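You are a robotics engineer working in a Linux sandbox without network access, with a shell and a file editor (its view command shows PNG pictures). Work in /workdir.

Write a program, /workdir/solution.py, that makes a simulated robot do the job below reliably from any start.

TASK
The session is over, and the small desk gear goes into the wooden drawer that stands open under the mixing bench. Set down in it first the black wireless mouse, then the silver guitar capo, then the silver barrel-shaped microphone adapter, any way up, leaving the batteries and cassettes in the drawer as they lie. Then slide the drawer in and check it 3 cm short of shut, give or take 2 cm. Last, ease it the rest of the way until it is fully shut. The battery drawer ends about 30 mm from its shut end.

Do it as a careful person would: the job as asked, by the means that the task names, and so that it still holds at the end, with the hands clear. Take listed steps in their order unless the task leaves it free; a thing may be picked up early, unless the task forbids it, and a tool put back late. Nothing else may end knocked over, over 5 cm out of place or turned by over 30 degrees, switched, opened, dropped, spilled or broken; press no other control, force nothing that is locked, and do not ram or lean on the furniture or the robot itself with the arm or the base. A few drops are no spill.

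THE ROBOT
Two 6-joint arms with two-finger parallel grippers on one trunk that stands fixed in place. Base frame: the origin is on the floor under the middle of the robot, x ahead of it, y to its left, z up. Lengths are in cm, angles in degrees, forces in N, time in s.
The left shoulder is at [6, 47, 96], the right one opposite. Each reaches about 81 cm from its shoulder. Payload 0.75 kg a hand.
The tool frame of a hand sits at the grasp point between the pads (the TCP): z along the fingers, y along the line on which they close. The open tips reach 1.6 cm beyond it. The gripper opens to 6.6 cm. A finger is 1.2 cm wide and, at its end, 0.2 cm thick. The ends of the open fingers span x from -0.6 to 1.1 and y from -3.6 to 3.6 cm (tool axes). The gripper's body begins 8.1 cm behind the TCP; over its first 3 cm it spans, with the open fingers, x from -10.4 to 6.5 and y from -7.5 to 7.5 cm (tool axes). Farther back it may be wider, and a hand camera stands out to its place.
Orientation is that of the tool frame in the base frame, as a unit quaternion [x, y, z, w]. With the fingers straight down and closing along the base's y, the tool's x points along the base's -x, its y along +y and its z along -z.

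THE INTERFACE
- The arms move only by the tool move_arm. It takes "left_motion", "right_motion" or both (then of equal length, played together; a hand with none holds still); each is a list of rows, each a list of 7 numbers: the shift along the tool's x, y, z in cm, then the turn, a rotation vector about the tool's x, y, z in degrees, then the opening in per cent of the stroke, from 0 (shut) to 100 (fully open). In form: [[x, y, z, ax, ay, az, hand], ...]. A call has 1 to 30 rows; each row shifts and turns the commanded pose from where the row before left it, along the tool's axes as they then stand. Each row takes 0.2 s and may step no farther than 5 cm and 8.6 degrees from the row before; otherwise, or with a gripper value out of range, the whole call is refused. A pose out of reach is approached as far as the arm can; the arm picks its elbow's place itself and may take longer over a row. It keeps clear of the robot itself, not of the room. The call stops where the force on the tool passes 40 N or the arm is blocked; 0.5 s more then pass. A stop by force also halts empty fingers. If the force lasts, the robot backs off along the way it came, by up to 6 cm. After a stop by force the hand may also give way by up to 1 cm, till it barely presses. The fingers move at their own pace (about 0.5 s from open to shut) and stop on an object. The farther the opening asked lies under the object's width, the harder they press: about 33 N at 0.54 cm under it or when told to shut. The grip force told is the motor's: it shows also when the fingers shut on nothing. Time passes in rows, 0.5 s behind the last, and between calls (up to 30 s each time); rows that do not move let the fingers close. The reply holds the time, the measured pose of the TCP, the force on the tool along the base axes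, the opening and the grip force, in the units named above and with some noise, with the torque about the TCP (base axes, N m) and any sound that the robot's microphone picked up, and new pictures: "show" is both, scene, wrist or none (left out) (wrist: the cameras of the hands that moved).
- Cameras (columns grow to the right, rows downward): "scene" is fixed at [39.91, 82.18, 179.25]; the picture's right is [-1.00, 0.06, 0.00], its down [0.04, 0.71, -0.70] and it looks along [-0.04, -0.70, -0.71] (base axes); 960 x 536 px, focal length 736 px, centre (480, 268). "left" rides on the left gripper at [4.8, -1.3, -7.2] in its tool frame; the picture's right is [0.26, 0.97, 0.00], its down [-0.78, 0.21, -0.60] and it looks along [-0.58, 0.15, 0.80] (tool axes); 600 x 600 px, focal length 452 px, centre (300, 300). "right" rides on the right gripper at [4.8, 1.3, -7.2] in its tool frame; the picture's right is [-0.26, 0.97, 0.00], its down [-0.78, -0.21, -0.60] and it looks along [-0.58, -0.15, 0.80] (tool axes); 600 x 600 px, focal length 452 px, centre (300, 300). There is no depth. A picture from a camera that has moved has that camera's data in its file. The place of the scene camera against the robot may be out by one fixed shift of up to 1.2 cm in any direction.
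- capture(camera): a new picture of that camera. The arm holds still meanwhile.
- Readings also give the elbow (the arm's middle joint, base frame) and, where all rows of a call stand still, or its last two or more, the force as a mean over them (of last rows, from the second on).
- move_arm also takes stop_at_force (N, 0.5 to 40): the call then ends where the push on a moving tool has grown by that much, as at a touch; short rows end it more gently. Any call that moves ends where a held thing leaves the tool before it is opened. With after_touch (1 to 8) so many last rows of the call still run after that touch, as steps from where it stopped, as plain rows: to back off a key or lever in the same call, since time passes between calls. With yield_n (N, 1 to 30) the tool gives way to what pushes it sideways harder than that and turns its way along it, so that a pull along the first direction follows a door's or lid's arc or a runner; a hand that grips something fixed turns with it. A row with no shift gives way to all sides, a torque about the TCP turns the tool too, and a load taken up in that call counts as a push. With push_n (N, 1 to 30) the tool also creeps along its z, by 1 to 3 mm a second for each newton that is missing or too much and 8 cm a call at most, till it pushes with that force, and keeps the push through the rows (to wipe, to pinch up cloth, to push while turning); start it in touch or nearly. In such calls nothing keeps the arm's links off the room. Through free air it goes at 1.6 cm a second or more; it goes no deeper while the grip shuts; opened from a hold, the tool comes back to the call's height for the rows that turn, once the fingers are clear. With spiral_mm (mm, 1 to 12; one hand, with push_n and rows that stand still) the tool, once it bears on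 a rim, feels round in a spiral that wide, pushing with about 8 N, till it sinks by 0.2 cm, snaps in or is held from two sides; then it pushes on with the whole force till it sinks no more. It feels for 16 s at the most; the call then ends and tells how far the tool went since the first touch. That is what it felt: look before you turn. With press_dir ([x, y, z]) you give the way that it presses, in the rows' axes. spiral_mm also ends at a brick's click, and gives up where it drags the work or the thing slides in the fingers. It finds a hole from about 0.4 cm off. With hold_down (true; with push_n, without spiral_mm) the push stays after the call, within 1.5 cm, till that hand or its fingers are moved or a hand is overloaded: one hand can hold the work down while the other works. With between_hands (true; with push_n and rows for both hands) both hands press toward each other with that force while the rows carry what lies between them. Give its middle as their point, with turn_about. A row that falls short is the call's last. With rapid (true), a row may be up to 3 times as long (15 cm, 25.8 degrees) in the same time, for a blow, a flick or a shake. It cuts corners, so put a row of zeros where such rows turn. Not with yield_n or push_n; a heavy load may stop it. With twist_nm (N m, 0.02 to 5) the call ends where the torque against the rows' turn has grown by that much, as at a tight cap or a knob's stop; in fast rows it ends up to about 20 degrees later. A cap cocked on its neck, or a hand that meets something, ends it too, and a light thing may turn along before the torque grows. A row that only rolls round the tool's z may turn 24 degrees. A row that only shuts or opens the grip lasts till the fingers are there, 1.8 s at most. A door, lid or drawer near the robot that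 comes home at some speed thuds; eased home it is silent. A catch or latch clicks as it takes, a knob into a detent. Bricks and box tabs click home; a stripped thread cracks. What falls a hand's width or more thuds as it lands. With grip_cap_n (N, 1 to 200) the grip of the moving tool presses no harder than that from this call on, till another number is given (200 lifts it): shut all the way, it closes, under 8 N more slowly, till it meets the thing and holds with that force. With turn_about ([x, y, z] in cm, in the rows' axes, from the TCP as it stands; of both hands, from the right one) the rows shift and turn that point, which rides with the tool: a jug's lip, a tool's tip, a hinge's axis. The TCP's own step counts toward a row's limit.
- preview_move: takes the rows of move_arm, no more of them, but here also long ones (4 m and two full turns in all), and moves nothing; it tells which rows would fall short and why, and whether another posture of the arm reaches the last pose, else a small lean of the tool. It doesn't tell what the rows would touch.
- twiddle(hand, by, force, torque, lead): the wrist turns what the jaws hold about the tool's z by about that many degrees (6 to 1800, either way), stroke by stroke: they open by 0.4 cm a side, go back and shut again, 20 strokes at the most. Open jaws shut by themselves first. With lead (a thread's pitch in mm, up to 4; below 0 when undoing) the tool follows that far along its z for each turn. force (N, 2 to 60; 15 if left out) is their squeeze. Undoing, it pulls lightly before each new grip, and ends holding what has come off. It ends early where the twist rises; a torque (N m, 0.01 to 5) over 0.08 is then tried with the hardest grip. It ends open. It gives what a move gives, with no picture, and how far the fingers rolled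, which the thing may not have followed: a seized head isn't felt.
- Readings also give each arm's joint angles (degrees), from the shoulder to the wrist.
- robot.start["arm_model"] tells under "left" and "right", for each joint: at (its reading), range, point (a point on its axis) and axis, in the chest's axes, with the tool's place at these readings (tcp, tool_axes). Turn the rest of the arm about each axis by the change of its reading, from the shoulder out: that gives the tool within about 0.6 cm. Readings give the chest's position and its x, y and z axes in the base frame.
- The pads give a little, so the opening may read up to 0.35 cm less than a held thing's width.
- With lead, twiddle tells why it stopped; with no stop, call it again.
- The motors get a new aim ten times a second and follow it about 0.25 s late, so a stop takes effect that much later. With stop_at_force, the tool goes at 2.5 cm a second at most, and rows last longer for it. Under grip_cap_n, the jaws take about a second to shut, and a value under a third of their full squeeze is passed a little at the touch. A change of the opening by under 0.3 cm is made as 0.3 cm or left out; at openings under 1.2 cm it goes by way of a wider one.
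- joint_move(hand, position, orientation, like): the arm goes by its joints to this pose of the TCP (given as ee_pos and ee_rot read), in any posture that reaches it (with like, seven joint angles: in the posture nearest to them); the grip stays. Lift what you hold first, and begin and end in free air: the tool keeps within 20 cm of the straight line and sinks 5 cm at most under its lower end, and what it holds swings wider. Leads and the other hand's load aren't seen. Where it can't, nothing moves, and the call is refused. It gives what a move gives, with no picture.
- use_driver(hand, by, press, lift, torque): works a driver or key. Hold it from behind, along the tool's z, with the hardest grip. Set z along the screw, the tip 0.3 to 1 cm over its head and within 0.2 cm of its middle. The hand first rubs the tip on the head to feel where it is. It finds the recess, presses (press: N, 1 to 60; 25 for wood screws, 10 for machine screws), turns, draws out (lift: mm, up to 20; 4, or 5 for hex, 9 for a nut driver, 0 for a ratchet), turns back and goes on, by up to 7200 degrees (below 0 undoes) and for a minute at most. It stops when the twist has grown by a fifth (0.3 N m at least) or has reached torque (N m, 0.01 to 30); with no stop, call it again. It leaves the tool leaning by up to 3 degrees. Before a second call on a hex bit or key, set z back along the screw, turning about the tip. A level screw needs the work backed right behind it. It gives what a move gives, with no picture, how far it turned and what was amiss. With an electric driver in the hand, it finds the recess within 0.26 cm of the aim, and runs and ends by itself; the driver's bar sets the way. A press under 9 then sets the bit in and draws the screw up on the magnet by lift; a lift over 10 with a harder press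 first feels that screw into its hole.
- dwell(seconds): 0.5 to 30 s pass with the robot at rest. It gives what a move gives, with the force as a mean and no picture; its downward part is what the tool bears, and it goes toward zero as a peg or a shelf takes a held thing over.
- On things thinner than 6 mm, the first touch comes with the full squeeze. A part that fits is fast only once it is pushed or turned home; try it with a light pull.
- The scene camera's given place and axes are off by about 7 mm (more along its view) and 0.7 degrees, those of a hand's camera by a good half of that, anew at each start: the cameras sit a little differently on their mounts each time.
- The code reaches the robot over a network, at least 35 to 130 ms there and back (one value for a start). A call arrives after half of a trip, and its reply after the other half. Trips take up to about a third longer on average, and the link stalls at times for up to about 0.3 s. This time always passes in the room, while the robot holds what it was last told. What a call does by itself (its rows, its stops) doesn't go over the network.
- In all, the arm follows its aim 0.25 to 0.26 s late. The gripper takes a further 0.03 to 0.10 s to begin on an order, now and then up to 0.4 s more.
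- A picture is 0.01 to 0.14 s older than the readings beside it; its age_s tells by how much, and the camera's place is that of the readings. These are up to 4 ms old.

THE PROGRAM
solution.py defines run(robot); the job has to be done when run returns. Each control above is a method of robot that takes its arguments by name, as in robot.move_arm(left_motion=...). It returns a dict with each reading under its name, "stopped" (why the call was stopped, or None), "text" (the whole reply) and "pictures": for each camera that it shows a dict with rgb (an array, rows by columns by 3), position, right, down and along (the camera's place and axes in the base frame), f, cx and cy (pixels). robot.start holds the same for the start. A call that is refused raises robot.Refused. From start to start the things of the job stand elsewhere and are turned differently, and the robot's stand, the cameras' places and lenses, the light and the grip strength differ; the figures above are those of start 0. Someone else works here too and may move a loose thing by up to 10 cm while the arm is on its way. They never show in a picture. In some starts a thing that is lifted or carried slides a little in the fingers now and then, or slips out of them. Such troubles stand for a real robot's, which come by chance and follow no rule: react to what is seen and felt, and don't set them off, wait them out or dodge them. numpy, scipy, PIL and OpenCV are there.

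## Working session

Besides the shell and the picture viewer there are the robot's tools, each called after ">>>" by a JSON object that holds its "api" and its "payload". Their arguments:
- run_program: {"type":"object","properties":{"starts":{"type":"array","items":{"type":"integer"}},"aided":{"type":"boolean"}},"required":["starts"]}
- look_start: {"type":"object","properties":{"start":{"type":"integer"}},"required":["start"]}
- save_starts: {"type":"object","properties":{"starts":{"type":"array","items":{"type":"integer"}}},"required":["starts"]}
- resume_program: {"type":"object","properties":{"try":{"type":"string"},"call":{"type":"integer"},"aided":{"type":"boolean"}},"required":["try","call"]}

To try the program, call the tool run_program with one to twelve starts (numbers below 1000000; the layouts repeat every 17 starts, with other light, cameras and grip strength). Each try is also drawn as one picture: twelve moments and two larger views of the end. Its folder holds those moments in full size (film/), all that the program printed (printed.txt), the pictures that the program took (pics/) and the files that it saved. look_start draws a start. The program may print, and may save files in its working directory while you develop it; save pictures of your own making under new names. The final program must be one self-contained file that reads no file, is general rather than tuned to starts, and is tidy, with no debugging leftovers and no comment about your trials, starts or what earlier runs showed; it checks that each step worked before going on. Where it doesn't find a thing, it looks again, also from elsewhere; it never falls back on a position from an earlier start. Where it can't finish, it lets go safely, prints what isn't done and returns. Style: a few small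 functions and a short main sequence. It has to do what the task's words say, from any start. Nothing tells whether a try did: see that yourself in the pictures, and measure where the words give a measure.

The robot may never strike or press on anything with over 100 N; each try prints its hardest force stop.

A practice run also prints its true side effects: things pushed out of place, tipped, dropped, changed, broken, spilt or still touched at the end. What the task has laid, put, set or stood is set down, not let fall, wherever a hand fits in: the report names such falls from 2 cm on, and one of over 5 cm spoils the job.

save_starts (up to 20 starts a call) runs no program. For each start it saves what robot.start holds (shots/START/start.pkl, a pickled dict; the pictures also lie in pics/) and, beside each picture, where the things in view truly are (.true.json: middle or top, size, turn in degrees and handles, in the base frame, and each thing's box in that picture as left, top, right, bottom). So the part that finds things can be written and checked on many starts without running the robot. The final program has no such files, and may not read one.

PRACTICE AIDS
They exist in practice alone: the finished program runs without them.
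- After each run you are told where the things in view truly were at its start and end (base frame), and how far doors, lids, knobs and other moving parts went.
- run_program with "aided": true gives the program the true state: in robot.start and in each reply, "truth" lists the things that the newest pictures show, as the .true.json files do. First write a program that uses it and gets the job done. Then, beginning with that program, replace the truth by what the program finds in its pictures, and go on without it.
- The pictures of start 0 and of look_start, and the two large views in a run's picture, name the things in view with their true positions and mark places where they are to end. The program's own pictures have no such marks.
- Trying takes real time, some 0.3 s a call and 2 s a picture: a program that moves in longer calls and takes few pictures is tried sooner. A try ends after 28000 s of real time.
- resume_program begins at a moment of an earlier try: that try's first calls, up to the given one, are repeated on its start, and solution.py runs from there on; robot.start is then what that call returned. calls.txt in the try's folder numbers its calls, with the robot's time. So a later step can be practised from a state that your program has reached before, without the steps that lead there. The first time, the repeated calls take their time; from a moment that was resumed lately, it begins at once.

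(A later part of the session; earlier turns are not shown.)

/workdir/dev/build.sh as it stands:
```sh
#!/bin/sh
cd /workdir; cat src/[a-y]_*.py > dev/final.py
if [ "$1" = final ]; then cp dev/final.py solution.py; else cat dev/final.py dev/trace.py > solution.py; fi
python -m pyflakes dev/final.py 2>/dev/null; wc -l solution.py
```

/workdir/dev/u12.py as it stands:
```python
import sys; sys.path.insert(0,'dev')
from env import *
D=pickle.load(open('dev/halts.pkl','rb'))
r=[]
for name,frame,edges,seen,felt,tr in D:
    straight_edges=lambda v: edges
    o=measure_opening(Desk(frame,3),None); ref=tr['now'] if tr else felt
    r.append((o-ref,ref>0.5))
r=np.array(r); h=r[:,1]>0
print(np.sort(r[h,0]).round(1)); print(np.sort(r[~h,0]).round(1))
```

```bash
cd /workdir && cat src/g_things.py src/h_look.py src/i_stow.py
```

```text
# ---------------------------------------------------------------- seeing the things

CELL, REACH = 0.2, 0.2  # of maps; and how far to both sides of an outline its edge is measured


def cues(view, blur, others=()):
    """Redness, greenness and brightness, all as logarithms; there are none where the fingers or other things show."""
    red, green, blue = cv2.split(np.log(cv2.GaussianBlur(view.picture["rgb"].astype(np.float32), (0, 0), blur) + 4))
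    image = cv2.merge([red - blue, 2 * green - red - blue, green])
    covers = list(project(view, fingers(np.eye(4), view.width).reshape(2, -1, 3), mount(view, view.arm.error)))
    for points in (carry(pose, outline(thing, 0.4)) for thing, pose in others):
        if carry(np.linalg.inv(camera(view)), points)[:, 2].min() > 1:
            covers.append(project(view, points))
    for pixels in covers:
        cv2.fillConvexPoly(image, cv2.convexHull(pixels.astype(np.int32)), (np.nan,) * 3)
    return image


def edge_map(desk, views, area, height, others=()):
    """Places on a level area of the bench frame, and how sharply each cue changes there in most views."""
    xs, ys = (np.arange(low, high, CELL) for low, high in area)
    places = grid(xs, ys, [height]).reshape(len(xs), len(ys), 3)
    points, maps = carry(desk.frame, places), []
    for view in views:
        plan = sample(cues(view, 1.0, others), project(view, points))
        plan[~desk.in_sight(camera(view)[:3, 3], points)] = np.nan
        around = sliding_window_view(np.pad(plan, [(1, 1), (1, 1), (0, 0)], "edge"), (3, 3), (0, 1))
        maps.append(np.ptp(around, axis=(3, 4)))
    return places, np.ma.median(np.ma.masked_invalid(maps), axis=0).filled(0)


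def find_contents(desk, views):
    """Boxes round what lies in the open part of the drawer."""
    area = [(desk.front() + FRONT_THICKNESS + 1.5, -1), (1 - DRAWER_HALF, DRAWER_HALF - 1)]
    places, edges = edge_map(desk, views, area, DRAWER_FLOOR + 0.7)
    coloured = np.hypot(edges[..., 0], edges[..., 1]) > 0.45
    groups, count = label(binary_dilation(coloured, iterations=int(2.5 / CELL)))
    members = [places[coloured & (groups == number + 1)] for number in range(count)]
    return [slab(*np.c_[part.min(0), part.max(0)][:2], DRAWER_FLOOR + 1.5, desk.frame)
            for part in members if len(part) * CELL**2 > 2]


def silhouette(thing, eyes):
    """Points on the thing's outline as each eye sees it, and their normals, in the thing's frame."""
    outward, rounding, rise = np.insert(thing.rim[:, 2:4], 2, 0, axis=1), thing.rim[:, 4:], thing.height / 2
    middles = np.insert(thing.rim[:, :2], 2, rise, axis=1) - rounding * outward
    sight = eyes[:, None] - middles
    out, up = sight[..., 2:], -(sight * outward).sum(-1, keepdims=True)
    points = middles + (rounding**2 * out * outward + rise**2 * up * (0, 0, 1)) / np.hypot(rounding * out, rise * up)
    return points, (out * outward + up * (0, 0, 1)) / np.hypot(out, up)


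def sights_of(desk, thing, views, pose):
    """The nearest few views that show the thing's place, each with its camera and its cues."""
    middle, sights = carry(pose, [(0, 0, thing.height / 2)]), []
    for view in sorted(views, key=lambda view: distance(camera(view), pose)):
        eye = camera(view)
        if len(sights) < 4 and desk.in_sight(eye[:3, 3], middle)[0]:
            blur = 0.4 * REACH * view.picture["f"] / distance(eye, pose)
            patch = project(view, middle + block((-1, 1), (-1, 1), (0, 0))[None])
            if np.isfinite(sample(cues(view, blur), patch)).mean() > 0.5:
                sights.append((view, eye, cues(view, blur, desk.others(thing))))
    return sights


def match(desk, thing, views, guess, radius, spin, tilt=0):
    """The pose near the guess at which the thing's outline best runs along edges with wood outside, and how well."""
    sights = sights_of(desk, thing, views, guess)
    if not sights:
        return guess, 0.0

    def poses(values):
        turns = turn("ZXY", *values.T[3:])
        rise = -(turns[:, 2, :2] @ thing.rim[:, :2].T).min(1)
        return shift(*values.T[:3]) @ shift(z=rise) @ guess @ turns

    def fits(values):
        back, parts = np.linalg.inv(poses(values)), []
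        for view, eye, image in sights:
            points, normals = silhouette(thing, (back @ eye)[:, :3, 3])
            outer, inner = (project(view, points + side * normals, back @ eye) for side in (REACH, -REACH))
            edge = sample(image, outer) - sample(image, inner)
            parts.append(np.tanh(edge[..., 0] / 0.2) / 2 + np.tanh(np.abs(edge[..., 2]) / 0.3) / 2)
        return np.hstack(parts)

    def cost(values):
        return ((values[:, [2, 4, 5]] / (0.5, 13, 13)) ** 2).sum(1) - np.nansum(fits(values) - 0.2, 1)

    bounds = np.outer([radius, radius, 0.8, spin, tilt, tilt], (-1, 1))
    values = search(cost, bounds, int(600 * radius), 25, 120)[0]
    best = fits(values[None])
    return poses(values[None])[0], np.nansum(best) / max(np.isfinite(best).sum(), 0.6 * best.size)


def match_near(desk, thing, views, guess):
    """The best match at any heading. Where that overlaps another thing, it leans on it and is matched again, tilted."""
    pose, score = match(desk, thing, views, guess, 3.5, 180)
    others = [solid for other in desk.others(thing) for solid in placed(*other)]
    if score > thing.likeness - 0.15 and gap(carry(pose, outline(thing)), others) < 0:
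        return match(desk, thing, views, laid_flat(pose, level_of(pose)), 1.5, 15, tilt=25)
    return pose, score


def busy_places(desk, thing, views, area, level):
    """Poses at the few places of an area that have the most edges round them, and nothing else that is known."""
    places, edges = edge_map(desk, views, area, level + 1, desk.others(thing))
    edges[gap(carry(desk.frame, places)[..., None, :], desk.contents) < 0.3] = 0
    busy = cv2.GaussianBlur(np.tanh(edges[..., 0] / 0.25) ** 2 + np.tanh(edges[..., 2] / 0.35) ** 2, (0, 0), 2 / CELL,
                            borderType=cv2.BORDER_CONSTANT)
    peaks = (busy == maximum_filter(busy, int(4 / CELL))) & (busy > 0.15)
    return [desk.frame @ shift(x, y, level) for x, y, _ in places[peaks][np.argsort(-busy[peaks])[:4]]]


def find_thing(desk, thing, views):
    """Note where the views show the thing, on the bench or in the drawer. False if they don't."""
    last = [laid_flat(pose, level_of(pose)) for name, pose in desk.poses.items() if name == thing.name]
    guesses = last + busy_places(desk, thing, views, WORK_AREA, BENCH_TOP)
    if last and desk.place(last[0])[0] < 8:
        floor = [(desk.front() + FRONT_THICKNESS + 0.5, 0), (0.5 - DRAWER_HALF, DRAWER_HALF - 0.5)]
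        guesses += busy_places(desk, thing, views, floor, DRAWER_FLOOR)
    sides = [np.eye(4), np.diag([1, -1, 1, 1])] if thing is CAPO else [np.eye(4)]
    found = [match_near(desk, thing, views, guess @ side) for guess in guesses for side in sides]
    found = [(pose, score) for pose, score in found if score > thing.likeness and desk.has_room(thing, pose)]
    if found:
        pose, _ = max(found, key=lambda hit: hit[1] - sum(0.01 * min(distance(hit[0], before), 15) for before in last))
        desk.poses[thing.name] = shift(z=level_of(pose) - carry(pose, outline(thing))[:, 2].min()) @ pose
    return bool(found)


# ---------------------------------------------------------------- looking

SURVEY = [(38, 46, 106, 5, 12, 0), (48, 34, 102, -10, 22, 10), (28, 26, 110, -10, -5, 0), (48, 32, 102, -80, 15, 0),
          (36, 20, 112, -45, 15, -15), (26, 10, 108, -15, 8, 12), (44, 14, 104, -25, 28, 10), (40, 24, 102, 40, 10, 10)]
STANDPOINTS = [shift(), shift(-3, 0, 5), shift(-7, 0, 1)]
CLEAR = BENCH_TOP + 7
STILL_THERE = 0.45  # the least match, in each single view, that confirms a thing just where it is expected


def park(arm):
    home = shift(30, 50 * arm.sign, 108) @ hand_turn(0, 5)
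    if distance(arm.pose(), home) > 4:
        arm.move(home, above=CLEAR + 5)


def survey(arms, standpoint):
    """Each hand in turn looks over the place in front of the robot from several sides."""
    views = []
    for arm in arms:
        park(arm)
    for arm in arms:
        arm.grip(STROKE)
        for x, y, z, yaw, pitch, roll in SURVEY:
            arm.move(standpoint @ shift(x, arm.sign * y, z) @ hand_turn(arm.sign * yaw, pitch, arm.sign * roll))
            views.append(arm.look())
        park(arm)
    return views


def vantage(arm, target, aside):
    """A hand pose whose camera looks down on the target, turned aside from the arm's own direction."""
    yaw = np.degrees(np.arctan2(*(target - arm.shoulder)[1::-1])) + aside

    def poses(values):
        return shift(*target) @ hand_turn(*(values + (yaw, -20, 0)).T) @ shift(7.5, -2 * arm.sign, -14)

    def cost(values):
        return arm.strain(poses(values)) + ((values / (30, 30, 20)) ** 2).sum(1)

    return poses(search(cost, [(-60, 60), (-5, 65), (-25, 25)], 500, 12, 100)[0])


def look_at(arm, target):
    """Two views of a place, from its two sides."""
    views = []
    arm.opening = STROKE
    for aside in (-35, 35):
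        arm.move(vantage(arm, np.maximum(target, (-np.inf, -np.inf, DRAWER_TOP)), aside), above=CLEAR)
        views.append(arm.look())
    return views


def explore(arms):
    """Calibrate the arms; find the bench, the drawer, what it holds and the three things."""
    views = []
    for standpoint in STANDPOINTS:
        views += survey(arms, standpoint)
        calibrate(arms, views[-2 * len(SURVEY):])
        desk = find_desk(views)
        if desk:
            desk.contents = find_contents(desk, views)
            if all(find_thing(desk, thing, views) for thing in THINGS):
                return desk
    raise Hitch("the drawer or one of the things is not to be seen")


def locate(arms, desk, thing, arm):
    """Find the thing anew: first with this arm where it last was, then everywhere."""
    last = desk.poses[thing.name]
    views = look_at(arm, last[:3, 3])
    return (find_thing(desk, thing, views)
            or all(match(desk, thing, [view], last, 1.2, 15)[1] > STILL_THERE for view in views)
            or any(find_thing(desk, thing, survey(arms, standpoint)) for standpoint in STANDPOINTS[:2]))


# ---------------------------------------------------------------- stowing


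def lower(arm, hand, level):
    """From above, bring the hand straight down until it or its load rests on the level."""
    if level < BENCH_TOP:
        arm.settle(raised(hand, level, 2), 2.0, (0.55, 0.55, 3))
        arm.move(shift(z=7) @ hand, 2.0)
    arm.settle(shift(z=2) @ hand, 1.3, 0.25)
    arm.feel_down(hand)


def rise(arm, pace):
    """Bring the hand and its load over the bench: straight out of the drawer, then by the shoulder alone."""
    start = arm.pose()
    for height in np.arange(BENCH_TOP - arm.lowest(start), 3, -6)[::-1]:
        arm.move(shift(z=height) @ start, pace)
    arm.move(arm.route(arm.pose(), BENCH_TOP + CARRY_HEIGHT - 0.5)[0], pace)


def pick(desk, thing, plan, wary):
    """Take the thing; when wary, first make sure from close by that it still lies there."""
    arm, pose = plan.arm, desk.poses[thing.name]
    level = level_of(pose)
    arm.opening = plan.opening
    arm.move(hovering(plan.grasp, level), above=BENCH_TOP + CARRY_HEIGHT + 1)
    arm.settle(hovering(plan.grasp, level), 1.5, 0.5)
    if wary and level == BENCH_TOP and match(desk, thing, [arm.look()], pose, 1.2, 10)[1] < thing.likeness - 0.05:
        raise Hitch("it no longer seems to lie there")
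    lower(arm, plan.grasp, level)
    arm.grip(0)
    if abs(arm.width() - plan.width) > 0.7:
        arm.grip(plan.opening)
        raise Hitch("the fingers did not close on it properly")
    arm.load = [carry(plan.held, outline(thing))]
    rise(arm, 1.0)


def put(desk, arm, hand, level):
    """Carry the load over the bench for as long as the arm can, then set it down with the hand at this pose."""
    above = raised(hand, level, CARRY_HEIGHT)
    for pose in (way_point(desk, arm, arm.pose(), above), above):
        arm.move(pose, 2.0, BENCH_TOP + CARRY_HEIGHT - 0.5)
    lower(arm, hand, level)
    arm.let_go()


def transfer(desk, thing, plan, wary):
    """Carry out a plan, and note where the thing is then to be expected. False if something came between."""
    arm, level, done = plan.arm, level_of(desk.poses[thing.name]), False
    try:
        pick(desk, thing, plan, wary)
        put(desk, arm, plan.release, BENCH_TOP if plan.helper else DRAWER_FLOOR)
        desk.expect(thing, plan.release @ plan.held)
        done = True
    except Hitch as hitch:
        print(f"{thing.name}: {hitch}; looking again")
        if isinstance(hitch, Slip):
            desk.expect(thing, arm.pose() @ plan.held)
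        elif arm.load:
            with suppress(Slip):
                put(desk, arm, plan.grasp, level)
    rise(arm, 1.5)
    return done


def stow(arms, desk, thing):
    """Set the thing down in the drawer, trying again where it was moved, missed or lost on the way."""
    missed_at = None
    for _ in range(12):
        plan, expected = choose_plan(desk, thing, arms), desk.poses[thing.name]
        park(arms[1 - arms.index(plan.arm)])
        seen = locate(arms, desk, thing, plan.arm)
        pose = desk.poses[thing.name]
        if distance(pose, expected) > 3:
            continue
        plan = plan_move(desk, thing, plan.arm, plan.helper)
        if level_of(pose) == DRAWER_FLOOR and (not seen or plan.cost > 15):
            print(f"{thing.name}: not set down; it fell over the drawer and cannot be taken up again")
            return
        if not seen or plan.cost > 40:
            raise Hitch(f"the {thing.name} is {'out of reach' if seen else 'not to be seen'}")
        if not transfer(desk, thing, plan, wary=missed_at is None or distance(pose, missed_at) > 1.5):
            missed_at = pose
        elif not plan.helper:
            seen = locate(arms, desk, thing, plan.arm)
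            if level_of(desk.poses[thing.name]) == DRAWER_FLOOR:
                print(f"{thing.name}: set down in the drawer" + ("" if seen else ", but not seen there"))
                return
    raise Hitch(f"the {thing.name} could not be brought into the drawer")


def stand_down(arm):
    """Set down whatever the hand still holds right below it, and draw the arm back."""
    with suppress(Hitch, arm.robot.Refused):
        if arm.load:
            arm.feel_down(shift(z=-20) @ arm.pose())
            arm.let_go()
            rise(arm, 1.5)
        park(arm)
```

```bash
cd /workdir && sed -n 80,150p src/d_world.py; cat src/e_plan.py; cat src/c_cal.py
```

```text
    """How far each set of points keeps from the solids; below 0 it cuts into one."""
    least = np.full(points.shape[:-2], 9.0)
    for pose, box in solids:
        middle, half = np.mean(box, 1), np.ptp(box, axis=1) / 2
        outside = np.abs(carry(np.linalg.inv(pose @ shift(*middle)), points)) - half
        least = np.minimum(least, np.maximum(np.maximum(outside[..., 0], outside[..., 1]), outside[..., 2]).min(-1))
    return least


def crowding(gaps, wanted):
    """A cost: 0 at the wanted gap, 4 at a touch, and steeply more beyond."""
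    return 4 * excess(1 - gaps / wanted) ** 2 + 20 * excess(-gaps)


class Desk:
    """What is known of the bench, the drawer and the things."""

    def __init__(self, frame, opening):
        self.frame, self.opening = frame, opening
        self.contents = []  # solids: what lay in the drawer before
        self.poses = {}  # of the things that lie somewhere, by name

    def front(self):
        return FRONT_SET_BACK - self.opening

    def bench(self):
        return Solid(self.frame, [(0, 99), (-99, 199), (0, BENCH_TOP)])

    def walls(self):
        front, half = self.front(), DRAWER_HALF
        return [Solid(self.frame, [xs, ys, (0, DRAWER_TOP)]) for xs, ys in
                [((front - 4, front + FRONT_THICKNESS), (-half - 4, half + 4)),
                 ((front, 9), (half, half + 4)), ((front, 9), (-half - 4, -half))]]

    def floor(self):
        return Solid(self.frame, [(self.front(), 9), (-DRAWER_HALF, DRAWER_HALF), (0, DRAWER_FLOOR)])

    def in_sight(self, eye, points):
        """Which of the points show from the eye: those below the bench's top only through the drawer's mouth."""
        (eye,), points = carry(np.linalg.inv(self.frame), [eye]), carry(np.linalg.inv(self.frame), points)
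        upward = (eye - points) / (eye - points)[..., 2:]
        rim, top = (points + upward * (z - points[..., 2:]) for z in (DRAWER_TOP, BENCH_TOP))
        through = (rim[..., 0] > self.front() + FRONT_THICKNESS) & (np.abs(rim[..., 1]) < DRAWER_HALF)
        return (points[..., 2] > DRAWER_TOP) | through & (np.maximum(rim, top)[..., 0] < -0.3)

    def place(self, pose):
        return (np.linalg.inv(self.frame) @ pose)[:3, 3]

    def has_room(self, thing, pose):
        """Whether the thing could lie there: on the clear part of the bench, or in the drawer beside what it held."""
        if level_of(pose) == BENCH_TOP:
            return all(low < value < high for value, (low, high) in zip(self.place(pose), WORK_AREA))
        return gap(carry(pose, outline(thing)), self.walls() + self.contents) > -0.6

    def expect(self, thing, pose):
        """Note that the thing should lie under this pose."""
        self.poses[thing.name] = laid_flat(pose, BENCH_TOP if self.place(pose)[0] > 0 else DRAWER_FLOOR)

    def others(self, but):
        return [(thing, self.poses[thing.name]) for thing in THINGS if thing is not but and thing.name in self.poses]

    def loose(self, but=None):
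        """Everything that could be pushed, but for one thing."""
        things = [solid for thing, pose in self.others(but) for solid in placed(thing, pose)]
        return things + self.contents + [Solid(self.frame, [(CLUTTER, 99), (-99, 199), (0, BENCH_TOP + 9)])]


# ---------------------------------------------------------------- planning

Plan = namedtuple("Plan", "cost arm helper grasp opening width held release")
GRASP_BOUNDS = [(0, 0.999), (-1, 1), (-180, 180), (-25, 65), (-25, 25), (1.2, 4.8)]
CARRY_HEIGHT = 4.0


def level_of(pose):
    return BENCH_TOP if pose[2, 3] > DRAWER_TOP else DRAWER_FLOOR


def raised(hands, level, height):
    """The hands, which work at a level, moved straight up to work that high over the bench."""
    return shift(z=BENCH_TOP + height - level) @ hands


def hovering(hands, level):
    """Where the hands stand back from their work so that their cameras show it."""
    return raised(hands, level, 0) @ shift(1, 0, -5 / np.maximum(-hands[..., 2, 2], 0.5))


def hand_cost(desk, thing, hands, opening, level):
    """For the hand's nearness to all but the thing; its fingers may touch what the thing rests on."""
    rest, others = (desk.bench(), [DECK]) if level > DRAWER_TOP else (desk.floor(), [DECK, desk.bench(), *desk.walls()])
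    others += desk.loose(but=thing)
    cost = crowding(gap(fingers(hands, opening), others), 1.5)
    return cost + crowding(gap(carry(hands, HAND_BODY), others + [rest]), 2.0)


def grasps(desk, arm, thing, poses, level, values):
    """Hand poses that take the thing; their openings; the widths held; its poses once the fingers shut; the costs."""
    choice, along, yaw, pitch, roll, room = values.T
    grip = Grip(*np.array(thing.grips)[(choice * len(thing.grips)).astype(int)].T)
    middles = poses @ shift(grip.x, grip.y, thing.height / 2) @ turn("Z", grip.heading) @ shift(y=along * grip.play)
    middle, skew = shift(*middles[:, :3, 3].T), (yaw - heading(middles)) % 180 - 90
    opening = np.minimum(grip.width + room, STROKE)
    hands = middle @ hand_turn(yaw, pitch, roll) @ shift(*-TIP)
    lowest = fingers(hands, opening)[..., 2].min(-1)
    bite = np.minimum((lowest - level - 0.1) / np.maximum(-hands[:, 2, 2], 0.1), 1.6)
    hands = hands @ shift(z=bite)
    cost = (skew / thing.skew) ** 2 + (roll / thing.roll) ** 2 + (pitch / 45) ** 2 + 0.3 * along**2
    cost += (middles[:, 2, 0] / 0.2) ** 2  # on a leaning thing, a grip whose closing line is level
    cost += arm.strain(hands, raised(hands, level, CARRY_HEIGHT), hovering(hands, level))
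    cost += hand_cost(desk, thing, hands, opening, level)
    cost += crowding(gap(fingers(hands, opening), placed(thing, poses)), 1.2) + crowding(bite, 0.6)
    return hands, opening, grip.width, middle @ turn("Z", thing.yields * skew) @ np.linalg.inv(middle) @ poses, cost


def releases(desk, arm, thing, hands, poses, width, level, values):
    """For hands that took the thing at these poses: hand poses that set it down; its poses then; the costs."""
    x, y, yaw, tip, roll = values.T
    hands, poses = laid_flat(poses, 0.0) @ np.linalg.inv(poses) @ hands, laid_flat(poses, 0.0)
    facing = turn("Z", 90 - heading(hands, axis=1)) @ shift(*-poses[:, :3, 3].T)
    spots = shift(*(desk.frame @ shift(x, y, level))[:, :3, 3].T)
    lying, tilting = spots @ turn("Z", yaw) @ facing @ poses, spots @ turn("ZXY", yaw, roll, tip) @ facing
    hands, opening = tilting @ hands, np.minimum(width + 1.2, STROKE)
    lowest = carry(tilting @ poses, outline(thing))[..., 2].min(-1)
    touch = np.minimum(lowest, fingers(hands, opening)[..., 2].min(-1))
    hands = shift(z=level - touch) @ hands
    cost = (tip**2 + roll**2) / 20**2 + (level - touch) ** 2 + arm.strain(hands, raised(hands, level, CARRY_HEIGHT))
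    cost += hand_cost(desk, thing, hands, opening, level)
    others = desk.loose(but=thing) + ([desk.bench(), *desk.walls()] if level < DRAWER_TOP else [])
    return hands, lying, cost + crowding(gap(carry(lying, outline(thing)), others), 2.0)


def plan_move(desk, thing, arm, helper=None):
    """The arm's best way to bring the thing into the drawer, or to where on the bench the helper can take it."""
    pose = desk.poses[thing.name]
    level = BENCH_TOP if helper else DRAWER_FLOOR
    area = [(4.5, 20), (-22, 30)] if helper else [(desk.front(), 0), (-DRAWER_HALF, DRAWER_HALF)]
    bounds = GRASP_BOUNDS + area + [(-180, 180), (-40, 40), (-40, 40)] + GRASP_BOUNDS * bool(helper)

    def plans(values):
        grasp, opening, width, gripped, cost = grasps(desk, arm, thing, pose, level_of(pose), values[:, :6])
        release, lying, more = releases(desk, arm, thing, grasp, gripped, width, level, values[:, 6:11])
        cost += more + ((arm.inverse(release) - arm.inverse(grasp))[:, 3:] ** 2).sum(1) / 120**2
        if helper:
            cost += 3 + grasps(desk, helper, thing, lying, level, values[:, 11:])[-1]
        return cost, grasp, opening, width, np.linalg.inv(grasp) @ gripped, release

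    values, cost = search(lambda values: plans(values)[0], bounds)
    return Plan(cost, arm, helper, *(part[0] for part in plans(values[None])[1:]))


def way_point(desk, arm, start, goal):
    """A hand pose to pass between two, so that a load stays well over the bench and off what the drawer holds."""
    bearing = np.degrees(np.arctan2(*(goal[:3, 3] - arm.shoulder)[1::-1]))
    pivot = shift(*arm.shoulder) @ turn("Z", bearing)

    def poses(values):
        return pivot @ turn("Z", values[:, 0]) @ shift(values[:, 1]) @ np.linalg.inv(pivot) @ goal

    def cost(values):
        tips = carry(np.concatenate([arm.course(start, poses(values)), arm.course(poses(values), goal)]), [TIP])
        depth, beside = carry(np.linalg.inv(desk.frame), tips)[..., 0, 0], gap(tips * (1, 1, 0), desk.contents)
        risk = np.clip(1 - depth / 9, 0, 1) * (2 - beside / 9) + excess(depth, CLUTTER - 7) + 0.15
        steps = np.linalg.norm(np.diff(tips, axis=0), axis=(2, 3))
        return (steps * (risk[1:] + risk[:-1]) / 2).sum(0) + 1.5 * arm.strain(poses(values))

    return poses(search(cost, [(-40, 40), (-10, 25)], 500, 12, 60)[0][None])[0]


def choose_plan(desk, thing, arms):
    """The best move by either arm; where both find it hard, one may pass the thing to the other."""
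    plans = [plan_move(desk, thing, arm) for arm in arms]
    if min(plan.cost for plan in plans) > 9 and level_of(desk.poses[thing.name]) == BENCH_TOP:
        plans += [plan_move(desk, thing, *pair) for pair in (arms, arms[::-1])]
    return min(plans, key=lambda plan: plan.cost)


# ---------------------------------------------------------------- calibration

ERROR_SPREAD = np.array([2, 0.6, 0.6, 5, 2, 3] + [0.4] * 6)
RIM = np.array([(-0.68, 3.3, -1.37), (-0.09, 3.3, 1.63), (0.92, 3.3, 1.63), (0.92, 3.46, 1.63), (1.33, 4.34, -0.37)])
OPEN_TIPS = np.array([(0.5, 3.3, 1.6), (0.5, -3.3, 1.6)])


def mount(view, error):
    """The camera's pose in the tool frame: x to the right, y down, z along."""
    told = np.eye(4)
    told[:3] = np.transpose([view.picture[key] for key in ("right", "down", "along", "position")])
    return shift(*error[6:9]) @ np.linalg.inv(view.arm.forward(view.joints)) @ told @ turn("XYZ", *error[9:])


def camera(view, error=None):
    error = view.arm.error if error is None else error
    return view.arm.forward(view.joints + error[:6]) @ mount(view, error)


def project(view, points, pose=None):
    """Columns and rows of the points in a view."""
    seen = carry(np.linalg.inv(camera(view) if pose is None else pose), points)
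    return seen[..., :2] / np.maximum(seen[..., 2:], 0.5) * view.picture["f"] + centre_of(view.picture)


def centre_of(picture):
    return np.array([picture["cx"], picture["cy"]]) - 0.5


def sample(image, pixels):
    """The image's values at a table of pixels; there are none outside it."""
    return cv2.remap(image, pixels.astype(np.float32), None, cv2.INTER_LINEAR, borderValue=(np.nan,) * 3)


def brightness(picture):
    return np.log(cv2.cvtColor(picture["rgb"], cv2.COLOR_RGB2GRAY) + np.float32(5))


def find_tips(views):
    """Where the open fingertips show in an arm's views: their dark rims stay while all else changes."""
    image = cv2.GaussianBlur(np.mean([brightness(view.picture) for view in views], 0), (0, 0), 1.0)
    told = mount(views[0], np.zeros(12))
    rim = np.vstack([np.linspace(a, b, count, endpoint=False) for a, b, count in zip(RIM, RIM[1:], (20, 14, 2, 20))])

    def cost(offsets):
        total = 0
        for side in (1, -1):
            pixels = project(views[0], rim * (1, side, 1) + offsets[:, None], told)
            along = np.gradient(pixels, axis=-2)
            across = 1.5 * along[..., ::-1] * (side, -side) / np.linalg.norm(along, axis=-1, keepdims=True)
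            total += np.nan_to_num(sample(image, pixels - across) - sample(image, pixels + across)).mean(-1)
        return total

    return project(views[0], OPEN_TIPS + search(cost, [(-0.9, 0.9)] * 3, 3000, 20)[0], told)


def features(picture):
    """Rays to the picture's key points, and their descriptors."""
    grey = (255 * (cv2.cvtColor(picture["rgb"], cv2.COLOR_RGB2GRAY) / 255) ** 0.7).astype(np.uint8)
    keys, codes = cv2.SIFT_create(1500, contrastThreshold=0.02).detectAndCompute(grey, None)
    if len(keys) < 2:
        return np.zeros((2, 3)), np.zeros((2, 128))
    rays = np.c_[np.array([key.pt for key in keys]) - 0.25 - centre_of(picture), np.full(len(keys), picture["f"])]
    return rays / np.linalg.norm(rays, axis=1, keepdims=True), np.sqrt(codes / codes.sum(1, keepdims=True))


def matches(views):
    """For each point found in two views: the views' numbers and the two rays. The fingers are left out."""
    found, keys = [], [features(view.picture) for view in views]
    for (i, (rays, codes)), (j, (other_rays, other_codes)) in combinations(enumerate(keys), 2):
        gaps = 1 - codes @ other_codes.T
        partner, least = gaps.argmin(1), np.partition(gaps, 1, axis=1)
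        good = (least[:, 0] < 0.55 * least[:, 1]) & (gaps.argmin(0)[partner] == np.arange(len(gaps)))
        good &= np.linalg.norm(rays - other_rays[partner], axis=1) > 0.01
        found.append(np.c_[np.full((good.sum(), 2), (i, j)), rays[good], other_rays[partner[good]]])
    found = np.vstack(found)
    return found[:, :2].T.astype(int), np.stack([found[:, 2:5], found[:, 5:]])


def calibrate(arms, views):
    """Fit both arms' errors so that rays to the same point meet and the fingertips show where they are."""
    numbers, rays = matches(views)
    own = [[view for view in views if view.arm is arm] for arm in arms]
    tips = [find_tips(part) for part in own]

    def misses(errors):
        errors = errors.reshape(2, -1)
        poses = np.array([camera(view, errors[arms.index(view.arm)]) for view in views])[numbers]
        first, second = (poses[..., :3, :3] @ rays[..., None])[..., 0]
        normals = np.cross(poses[1, :, :3, 3] - poses[0, :, :3, 3], [first, second])
        apart = views[0].picture["f"] * (normals[0] * second).sum(1) / np.sqrt((normals**2).sum((0, 2)))
        told_tips = [project(part[0], OPEN_TIPS, mount(part[0], error)) for part, error in zip(own, errors)]
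        return np.append(apart, np.subtract(told_tips, tips))

    errors, spread = np.zeros(24), np.tile(ERROR_SPREAD, 2)
    for scale in np.geomspace(25, 0.8, 16):
        miss = misses(errors)
        slopes = np.transpose([misses(errors + 1e-3 * unit) - miss for unit in np.eye(24)]) / 1e-3
        weighted = slopes.T * np.append((2 * scale * (1 + (miss[:-8] / scale) ** 2)) ** -2, np.ones(8))
        errors = errors - np.linalg.solve(weighted @ slopes + np.diag(spread**-2), weighted @ miss + errors / spread**2)
    arms[0].error, arms[1].error = errors.reshape(2, -1)
```

```bash
cd /workdir && export OMP_NUM_THREADS=1 && sed -i 's/^from env import \*/import env; from env import */; s/    straight_edges=lambda/    env.straight_edges=lambda/' dev/u12.py && python dev/u12.py; awk 'length>120' src/*.py; cp -r src dev/src_028; dev/build.sh
```

```text
[-0.8 -0.6 -0.5 -0.5 -0.3 -0.2 -0.2 -0.2 -0.2 -0.2 -0.2 -0.1 -0.1 -0.1 -0.1 -0.1 -0.1 -0.1 -0.1 -0.1 -0.1 -0.1 -0.1 -0.1 -0.1 -0.  -0.  -0.   0.   0.   0.   0.1  0.1
  0.2  0.3]
[-0.7 -0.5 -0.5 -0.2 -0.2 -0.2 -0.2 -0.1 -0.1 -0.1 -0.1 -0.1 -0.1 -0.1 -0.1 -0.1 -0.1 -0.1 -0.  -0.  -0.  -0.  -0.  -0.  -0.  -0.  -0.  -0.  -0.  -0.  -0.  -0.   0.1
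  0.1  0.1]
1208 solution.py
```

>>> {"api": "run_program", "payload": {"starts": [143,145]}}

```text
start 143: the program ran to its end; ended at 794 s after 353 calls; force stops 1, the hardest at 56 N; side effects: none; picture: runs/028_start143/film.png
truly, at the start (base frame, cm): wireless mouse middle [65.3, 13.3, 85.5], turned -124.0 degrees; battery drawer tray top [59.8, -8.0, 71.6], turned -90.0 degrees; guitar capo middle [66.8, -9.7, 84.6], turned 71.0 degrees; microphone barrel adapter middle [65.3, -19.7, 84.9], turned 169.0 degrees; battery drawer middle [54.0, -8.0, 73.6], slid to 22.0 (shut 0.0, open 30.0); rechargeable cell middle [44.5, -6.2, 72.3], turned -81.0 degrees; rechargeable cell middle [47.9, -5.7, 72.3], turned -81.0 degrees; rechargeable cell middle [51.0, -6.0, 72.3], turned -93.0 degrees; rechargeable cell middle [44.7, 1.3, 72.3], turned -90.0 degrees; rechargeable cell middle [54.2, -5.7, 72.3], turned -83.0 degrees; rechargeable cell middle [47.9, 1.2, 72.3], turned -81.0 degrees; rechargeable cell middle [57.2, -6.2, 72.3], turned -85.0 degrees; rechargeable cell middle [51.5, 1.3, 72.3], turned -94.0 degrees; rechargeable cell middle [54.4, 1.2, 72.3], turned -99.0 degrees; rechargeable cell middle [44.8, 7.7, 72.3], turned -94.0 degrees; rechargeable cell middle [57.9, 0.7, 72.3], turned -97.0 degrees
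truly, at the end (base frame, cm): wireless mouse middle [76.9, -22.2, 73.1], turned -159.0 degrees; guitar capo middle [69.5, -15.3, 72.2], turned 134.0 degrees; battery drawer middle [76.0, -8.0, 73.6], slid to -0.0 (shut 0.0, open 30.0); arranger keyboard pitch bend lever middle [49.0, -55.0, 74.1], turned to -0.0 degrees (shut 0.0, open 42.0); arranger keyboard octave two c key middle [48.7, -61.2, 74.3], turned to -0.0 degrees (shut 0.0, open 3.0); arranger keyboard octave two d key middle [48.1, -63.6, 74.3], turned to -0.0 degrees (shut 0.0, open 3.0); arranger keyboard octave two c sharp key middle [51.7, -62.5, 75.2], turned to -0.0 degrees (shut 0.0, open 3.0); arranger keyboard octave two e key middle [48.7, -66.0, 74.3], turned to -0.0 degrees (shut 0.0, open 3.0); arranger keyboard octave two d sharp key middle [51.7, -64.7, 75.2], turned to -0.0 degrees (shut 0.0, open 3.0); arranger keyboard octave two f key middle [48.7, -67.9, 74.3], turned to -0.0 degrees (shut 0.0, open 3.0); arranger keyboard octave two g key middle [48.1, -70.3, 74.3], turned to -0.0 degrees (shut 0.0, open 3.0); arranger keyboard octave two f sharp key middle [51.7, -69.2, 75.2], turned to -0.0 degrees (shut 0.0, open 3.0); arranger keyboard octave two a key middle [48.1, -72.6, 74.3], turned to -0.0 degrees (shut 0.0, open 3.0)
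truly, parts that move: battery drawer slides from 0 (shut) to 300 (open) mm: 220 at the start, 0 to 220 on the way, -0 at the end; arranger keyboard pitch bend lever turns from 0 (shut) to 42 (open) degrees: -0 at the start, -0 to -0 on the way, -0 at the end; arranger keyboard octave two c key turns from 0 (shut) to 3 (open) degrees: -0 at the start, -0 to -0 on the way, -0 at the end; arranger keyboard octave two c sharp key turns from 0 (shut) to 3 (open) degrees: -0 at the start, -0 to -0 on the way, -0 at the end; arranger keyboard octave two e key turns from 0 (shut) to 3 (open) degrees: -0 at the start, -0 to -0 on the way, -0 at the end; arranger keyboard octave two d sharp key turns from 0 (shut) to 3 (open) degrees: -0 at the start, -0 to -0 on the way, -0 at the end; arranger keyboard octave two f key turns from 0 (shut) to 3 (open) degrees: -0 at the start, -0 to -0 on the way, -0 at the end; arranger keyboard octave two f sharp key turns from 0 (shut) to 3 (open) degrees: -0 at the start, -0 to -0 on the way, -0 at the end
mouse: it no longer seems to lie there; looking again
mouse: set down in the drawer
capo: set down in the drawer
adapter: set down in the drawer
drawer: halted 3.4 cm short of shut
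drawer: shut

start 145: the program ran to its end; ended at 493 s after 237 calls; force stops 0; side effects: none; picture: runs/028_start145/film.png
truly, at the start (base frame, cm): wireless mouse middle [43.3, 48.9, 85.5], turned -160.0 degrees; battery drawer tray top [55.0, 29.6, 71.6], turned -45.0 degrees; guitar capo middle [69.0, 44.4, 84.6], turned 65.0 degrees; microphone barrel adapter middle [70.6, 27.7, 84.9], turned 145.0 degrees; battery drawer middle [50.9, 25.5, 73.6], slid to 22.0 (shut 0.0, open 30.0); rechargeable cell middle [35.3, 32.8, 72.3], turned -56.0 degrees; rechargeable cell middle [37.7, 34.9, 72.3], turned -40.0 degrees; rechargeable cell middle [40.2, 37.2, 72.3], turned -36.0 degrees; rechargeable cell middle [33.2, 30.1, 72.3], turned -49.0 degrees; rechargeable cell middle [42.4, 39.3, 72.3], turned -37.0 degrees; rechargeable cell middle [42.6, 30.3, 72.3], turned -49.0 degrees; rechargeable cell middle [40.1, 27.6, 72.3], turned -36.0 degrees; rechargeable cell middle [44.6, 32.2, 72.3], turned -54.0 degrees; rechargeable cell middle [37.7, 25.4, 72.3], turned -45.0 degrees; rechargeable cell middle [47.5, 34.4, 72.3], turned -52.0 degrees; cassette middle [50.0, 43.0, 72.1], turned -46.0 degrees
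truly, at the end (base frame, cm): battery drawer middle [66.5, 41.0, 73.6], slid to -0.0 (shut 0.0, open 30.0); tone channel fader middle [49.6, 79.8, 91.1], slid to 0.0 (shut 0.0, open 6.0); phono channel fader middle [46.3, 83.1, 91.1], slid to 0.0 (shut 0.0, open 6.0); recorder record button middle [65.0, 62.7, 89.8], slid to -0.0 (shut 0.0, open 0.3); tape channel fader middle [43.0, 86.4, 91.1], slid to 0.0 (shut 0.0, open 6.0); recorder play button middle [66.9, 60.8, 89.8], slid to -0.0 (shut 0.0, open 0.3); master fader middle [58.7, 77.1, 91.1], slid to 4.5 (shut 0.0, open 6.0); recorder rewind button middle [68.8, 58.9, 89.8], slid to -0.0 (shut 0.0, open 0.3); drums channel fader middle [39.7, 89.7, 91.1], slid to 0.0 (shut 0.0, open 6.0)
truly, parts that move: battery drawer slides from 0 (shut) to 300 (open) mm: 220 at the start, -0 to 220 on the way, -0 at the end; tone channel fader slides from 0 (shut) to 60 (open) mm: 0 at the start, 0 to 0 on the way, 0 at the end; phono channel fader slides from 0 (shut) to 60 (open) mm: 0 at the start, 0 to 0 on the way, 0 at the end; recorder record button slides from 0 (shut) to 3 (open) mm: -0 at the start, -0 to -0 on the way, -0 at the end; recorder play button slides from 0 (shut) to 3 (open) mm: -0 at the start, -0 to -0 on the way, -0 at the end; recorder rewind button slides from 0 (shut) to 3 (open) mm: -0 at the start, -0 to -0 on the way, -0 at the end; tape channel fader slides from 0 (shut) to 60 (open) mm: 0 at the start, 0 to 0 on the way, 0 at the end; recorder stop button slides from 0 (shut) to 3 (open) mm: -0 at the start, -0 to -0 on the way, -0 at the end
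mouse: set down in the drawer
capo: set down in the drawer
adapter: set down in the drawer
drawer: halted 2.8 cm short of shut
drawer: shut
```

```bash
cd /workdir && grep -v "   at " runs/028_start143/out.txt | tail -22; grep "   at " runs/028_start143/out.txt | tail -30 | cut -c12- | tr '\n' ';'; echo; grep -v "   at " runs/028_start145/out.txt | tail -12; diff -r src dev/src_028 && echo same
```

```text
263   598 look hover adapter
266   607  hover match 0.72 (65.6 -19.6 83.8 167)
278   621  feel [ 0.04  0.08 -0.2 ] [-10.7  -7.   -1.4] w 5.75
280   627  width 1.66 28.3
296   648  feel [ 0.18  0.12 -0.33] [ 9.4  9.1 -3.9] w 1.66
301   656 look at [ 54.72 -12.68  71.6 ]
305   665 find adapter (55.1 -13.0 71.6 10) | 0.66(50.9 -23.9 71.6 -89) 0.64(55.1 -13.0 71.4 10) 0.63(55.1 -13.1 71.5 9)
305   665 PRINT adapter: set down in the drawer
305   665 push left 4.2 [ 18.    76.06  -0.23  44.86 -13.74  61.1 ]
305   665 push right 1.8 [-13.89  75.76  -3.95  37.3   -0.41  55.77]
311   693  slide 6.3 reached 6.18
312   696  slide 3.3 reached 3.26
314   701 look at [57.08 -8.11 80.3 ]
319   717  seen 3.4
319   717 PRINT drawer: halted 3.4 cm short of shut
324   740  slide 1.5 reached 1.52
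344   765    STOP stopped in row 3 (ri  the force on the tool passed its limit at 56 N (the re bend 91.9
344   765  home True -0.34 [ 0.1  0.8 -0.1]
346   769 look at [57.08 -8.11 80.3 ]
351   786  seen -0.9
351   786 PRINT drawer: shut
353   794 end
  at 2.57 push 28.2;  at 1.52 push 27.8;  at 1.52 push 27.8;  at 1.52 push 27.8;  at 1.52 push 27.8;  at 1.52 push 27.8;  at 1.52 push 27.8;  at 1.52 push 27.8;  at 1.51 push 27.3;  at 1.32 push 29.3;  at 1.19 push 27.8;  at 1.17 push 27.0;  at 0.94 push 28.9;  at 0.83 push 29.1;  at 0.71 push 27.5;  at 0.70 push 28.2;  at 0.56 push 27.9;  at 0.50 push 29.3;  at 0.38 push 29.3;  at 0.22 push 27.6;  at 0.17 push 24.0;  at 0.08 push 27.1;  at 0.00 push 28.3;  at -0.12 push 28.4;  at -0.16 push 28.6;  at -0.21 push 27.6;  at -0.35 push 29.7;  at -0.34 push -0.1;  at -0.34 push -0.1;  at -0.34 push -0.1;
185   361 push right 297.5 [-18.    78.    -1.25  32.33   0.49  70.  ]
191   384  slide 6.3 reached 6.32
192   388  slide 3.3 reached 3.17
194   392 look at [52.26 27.68 80.3 ]
200   411  seen 2.8
200   411 PRINT drawer: halted 2.8 cm short of shut
205   433  slide 1.5 reached 1.51
227   460  home True -0.32 [-26.8  -5.   12.8]
229   464 look at [52.26 27.68 80.3 ]
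235   484  seen -0.2
235   484 PRINT drawer: shut
237   493 end
same
```

```bash
cd /workdir && dev/build.sh final && cp solution.py dev/final_029.py && python -c "import ast;ast.parse(open('solution.py').read())" && awk 'length>120' solution.py; grep -n "open(\|pickle\|truth\|/workdir\|say(" solution.py; grep -n "#" solution.py | cut -c1-170; sed -n '/^class Push/,/^def check_drawer/p' solution.py | sed -n 28,70p
```

```text
1148 solution.py
17:# ---------------------------------------------------------------- geometry
91:# ---------------------------------------------------------------- the arms
98:SHOULDER_SLACK = 1.8  # friction holds the shoulder till its command has turned back this far
119:        self.error = np.zeros(12)  # six joint offsets, then the shift and the turn of the camera on its mount
120:        self.shoulder_way = 1  # 1 if it last lowered the arm, -1 if it raised it
122:        self.load = []  # points on the thing held, in the tool frame
275:# ---------------------------------------------------------------- calibration
378:# ---------------------------------------------------------------- shapes
380:Solid = namedtuple("Solid", "pose box")  # a box is its spans along x, y and z
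381:Grip = namedtuple("Grip", "x y heading width play")  # its middle, closing line, width and leeway along the thing
382:# A thing's frame lies on what it rests on. likeness: the least match that counts as seeing it; skew and roll: how far
383:# the fingers may well be off square; yields: the share of that skew by which it turns as they shut.
430:CLUTTER = 27.0  # from this far in, the bench carries other gear
474:        self.contents = []  # solids: what lay in the drawer before
475:        self.poses = {}  # of the things that lie somewhere, by name
522:# ---------------------------------------------------------------- planning
563:    cost += (middles[:, 2, 0] / 0.2) ** 2  # on a leaning thing, a grip whose closing line is level
632:# ---------------------------------------------------------------- seeing the bench and the drawer
710:    for weight, *span in [(3, -HANDLE_HALF, HANDLE_HALF), (-1.5, -13, -7), (-1.5, 7, 13)]:  # the handle has ends
716:# ---------------------------------------------------------------- seeing the things
718:CELL, REACH = 0.2, 0.2  # of maps; and how far to both sides of an outline its edge is measured
845:# ---------------------------------------------------------------- looking
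851:STILL_THERE = 0.45  # the least match, in each single view, that confirms a thing just where it is expected
920:# ---------------------------------------------------------------- stowing
1022:# ---------------------------------------------------------------- the drawer
1032:        self.drag = 0.0  # the push that the drawer takes to slide
1101:    aim = CHECK_AT + 0.3  # a light drawer runs on a little
1129:# ---------------------------------------------------------------- the job
            cost += crowding(gap(np.concatenate([fingers(hand, 0.0), body], 1), [DECK, top, handle]), 2.0)
            cost += crowding(gap(body, [slab((face, 9), (-24, 24), DRAWER_TOP, frame)]), 2.0)
        return cost

    def reached(self):
        """The opening at which the front would touch the fingertips."""
        return FRONT_SET_BACK - carry(np.linalg.inv(self.desk.frame), fingers(self.arm.pose(), 0.0))[:, 0].max()

    def pressure(self):
        return -self.arm.force() @ self.desk.frame[:3, 0]

    def approach(self):
        start = self.hands(self.desk.opening + 2.5)
        self.arm.opening = 0.0
        self.arm.move(shift(z=12) @ start, above=CLEAR - 3)
        self.arm.settle(start, 1.5, 0.3)

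    def slide(self, opening, pace):
        """Push steadily till the fingertips have come to an opening."""
        for _ in range(8):
            reached = self.reached()
            if reached > opening + 0.25:
                self.arm.trace(self.hands(np.linspace(reached, opening, int((reached - opening) / pace) + 2)))
                self.drag = max(self.drag, self.pressure())

    def press_home(self, step=0.1):
        """Push on in small steps till the hand stalls, pushing harder than sliding takes. False if that never comes."""
        places, pushes = [], []
        for _ in range(50):
            free = self.arm.nudge(step * self.desk.frame[:3, 0])
            places.append(self.reached())
            pushes.append(self.pressure())
            still = len(places) > 4 and places[-5] - places[-1] < 1.5 * step
            if places[-1] < 1.3 and (not free or still and pushes[-1] > max(pushes[-5] + 6, self.drag + 4)):
                return True
        return False

    def withdraw(self):
        """Draw back, and measure from above how far the drawer stands open."""
        self.arm.move(self.hands(self.reached() + 4), 1.5)
        self.arm.move(shift(z=10) @ self.arm.pose())
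        views = look_at(self.arm, carry(self.desk.frame, [(-3, 0, DRAWER_TOP)])[0])
        self.desk.opening = measure_opening(self.desk, views)
```

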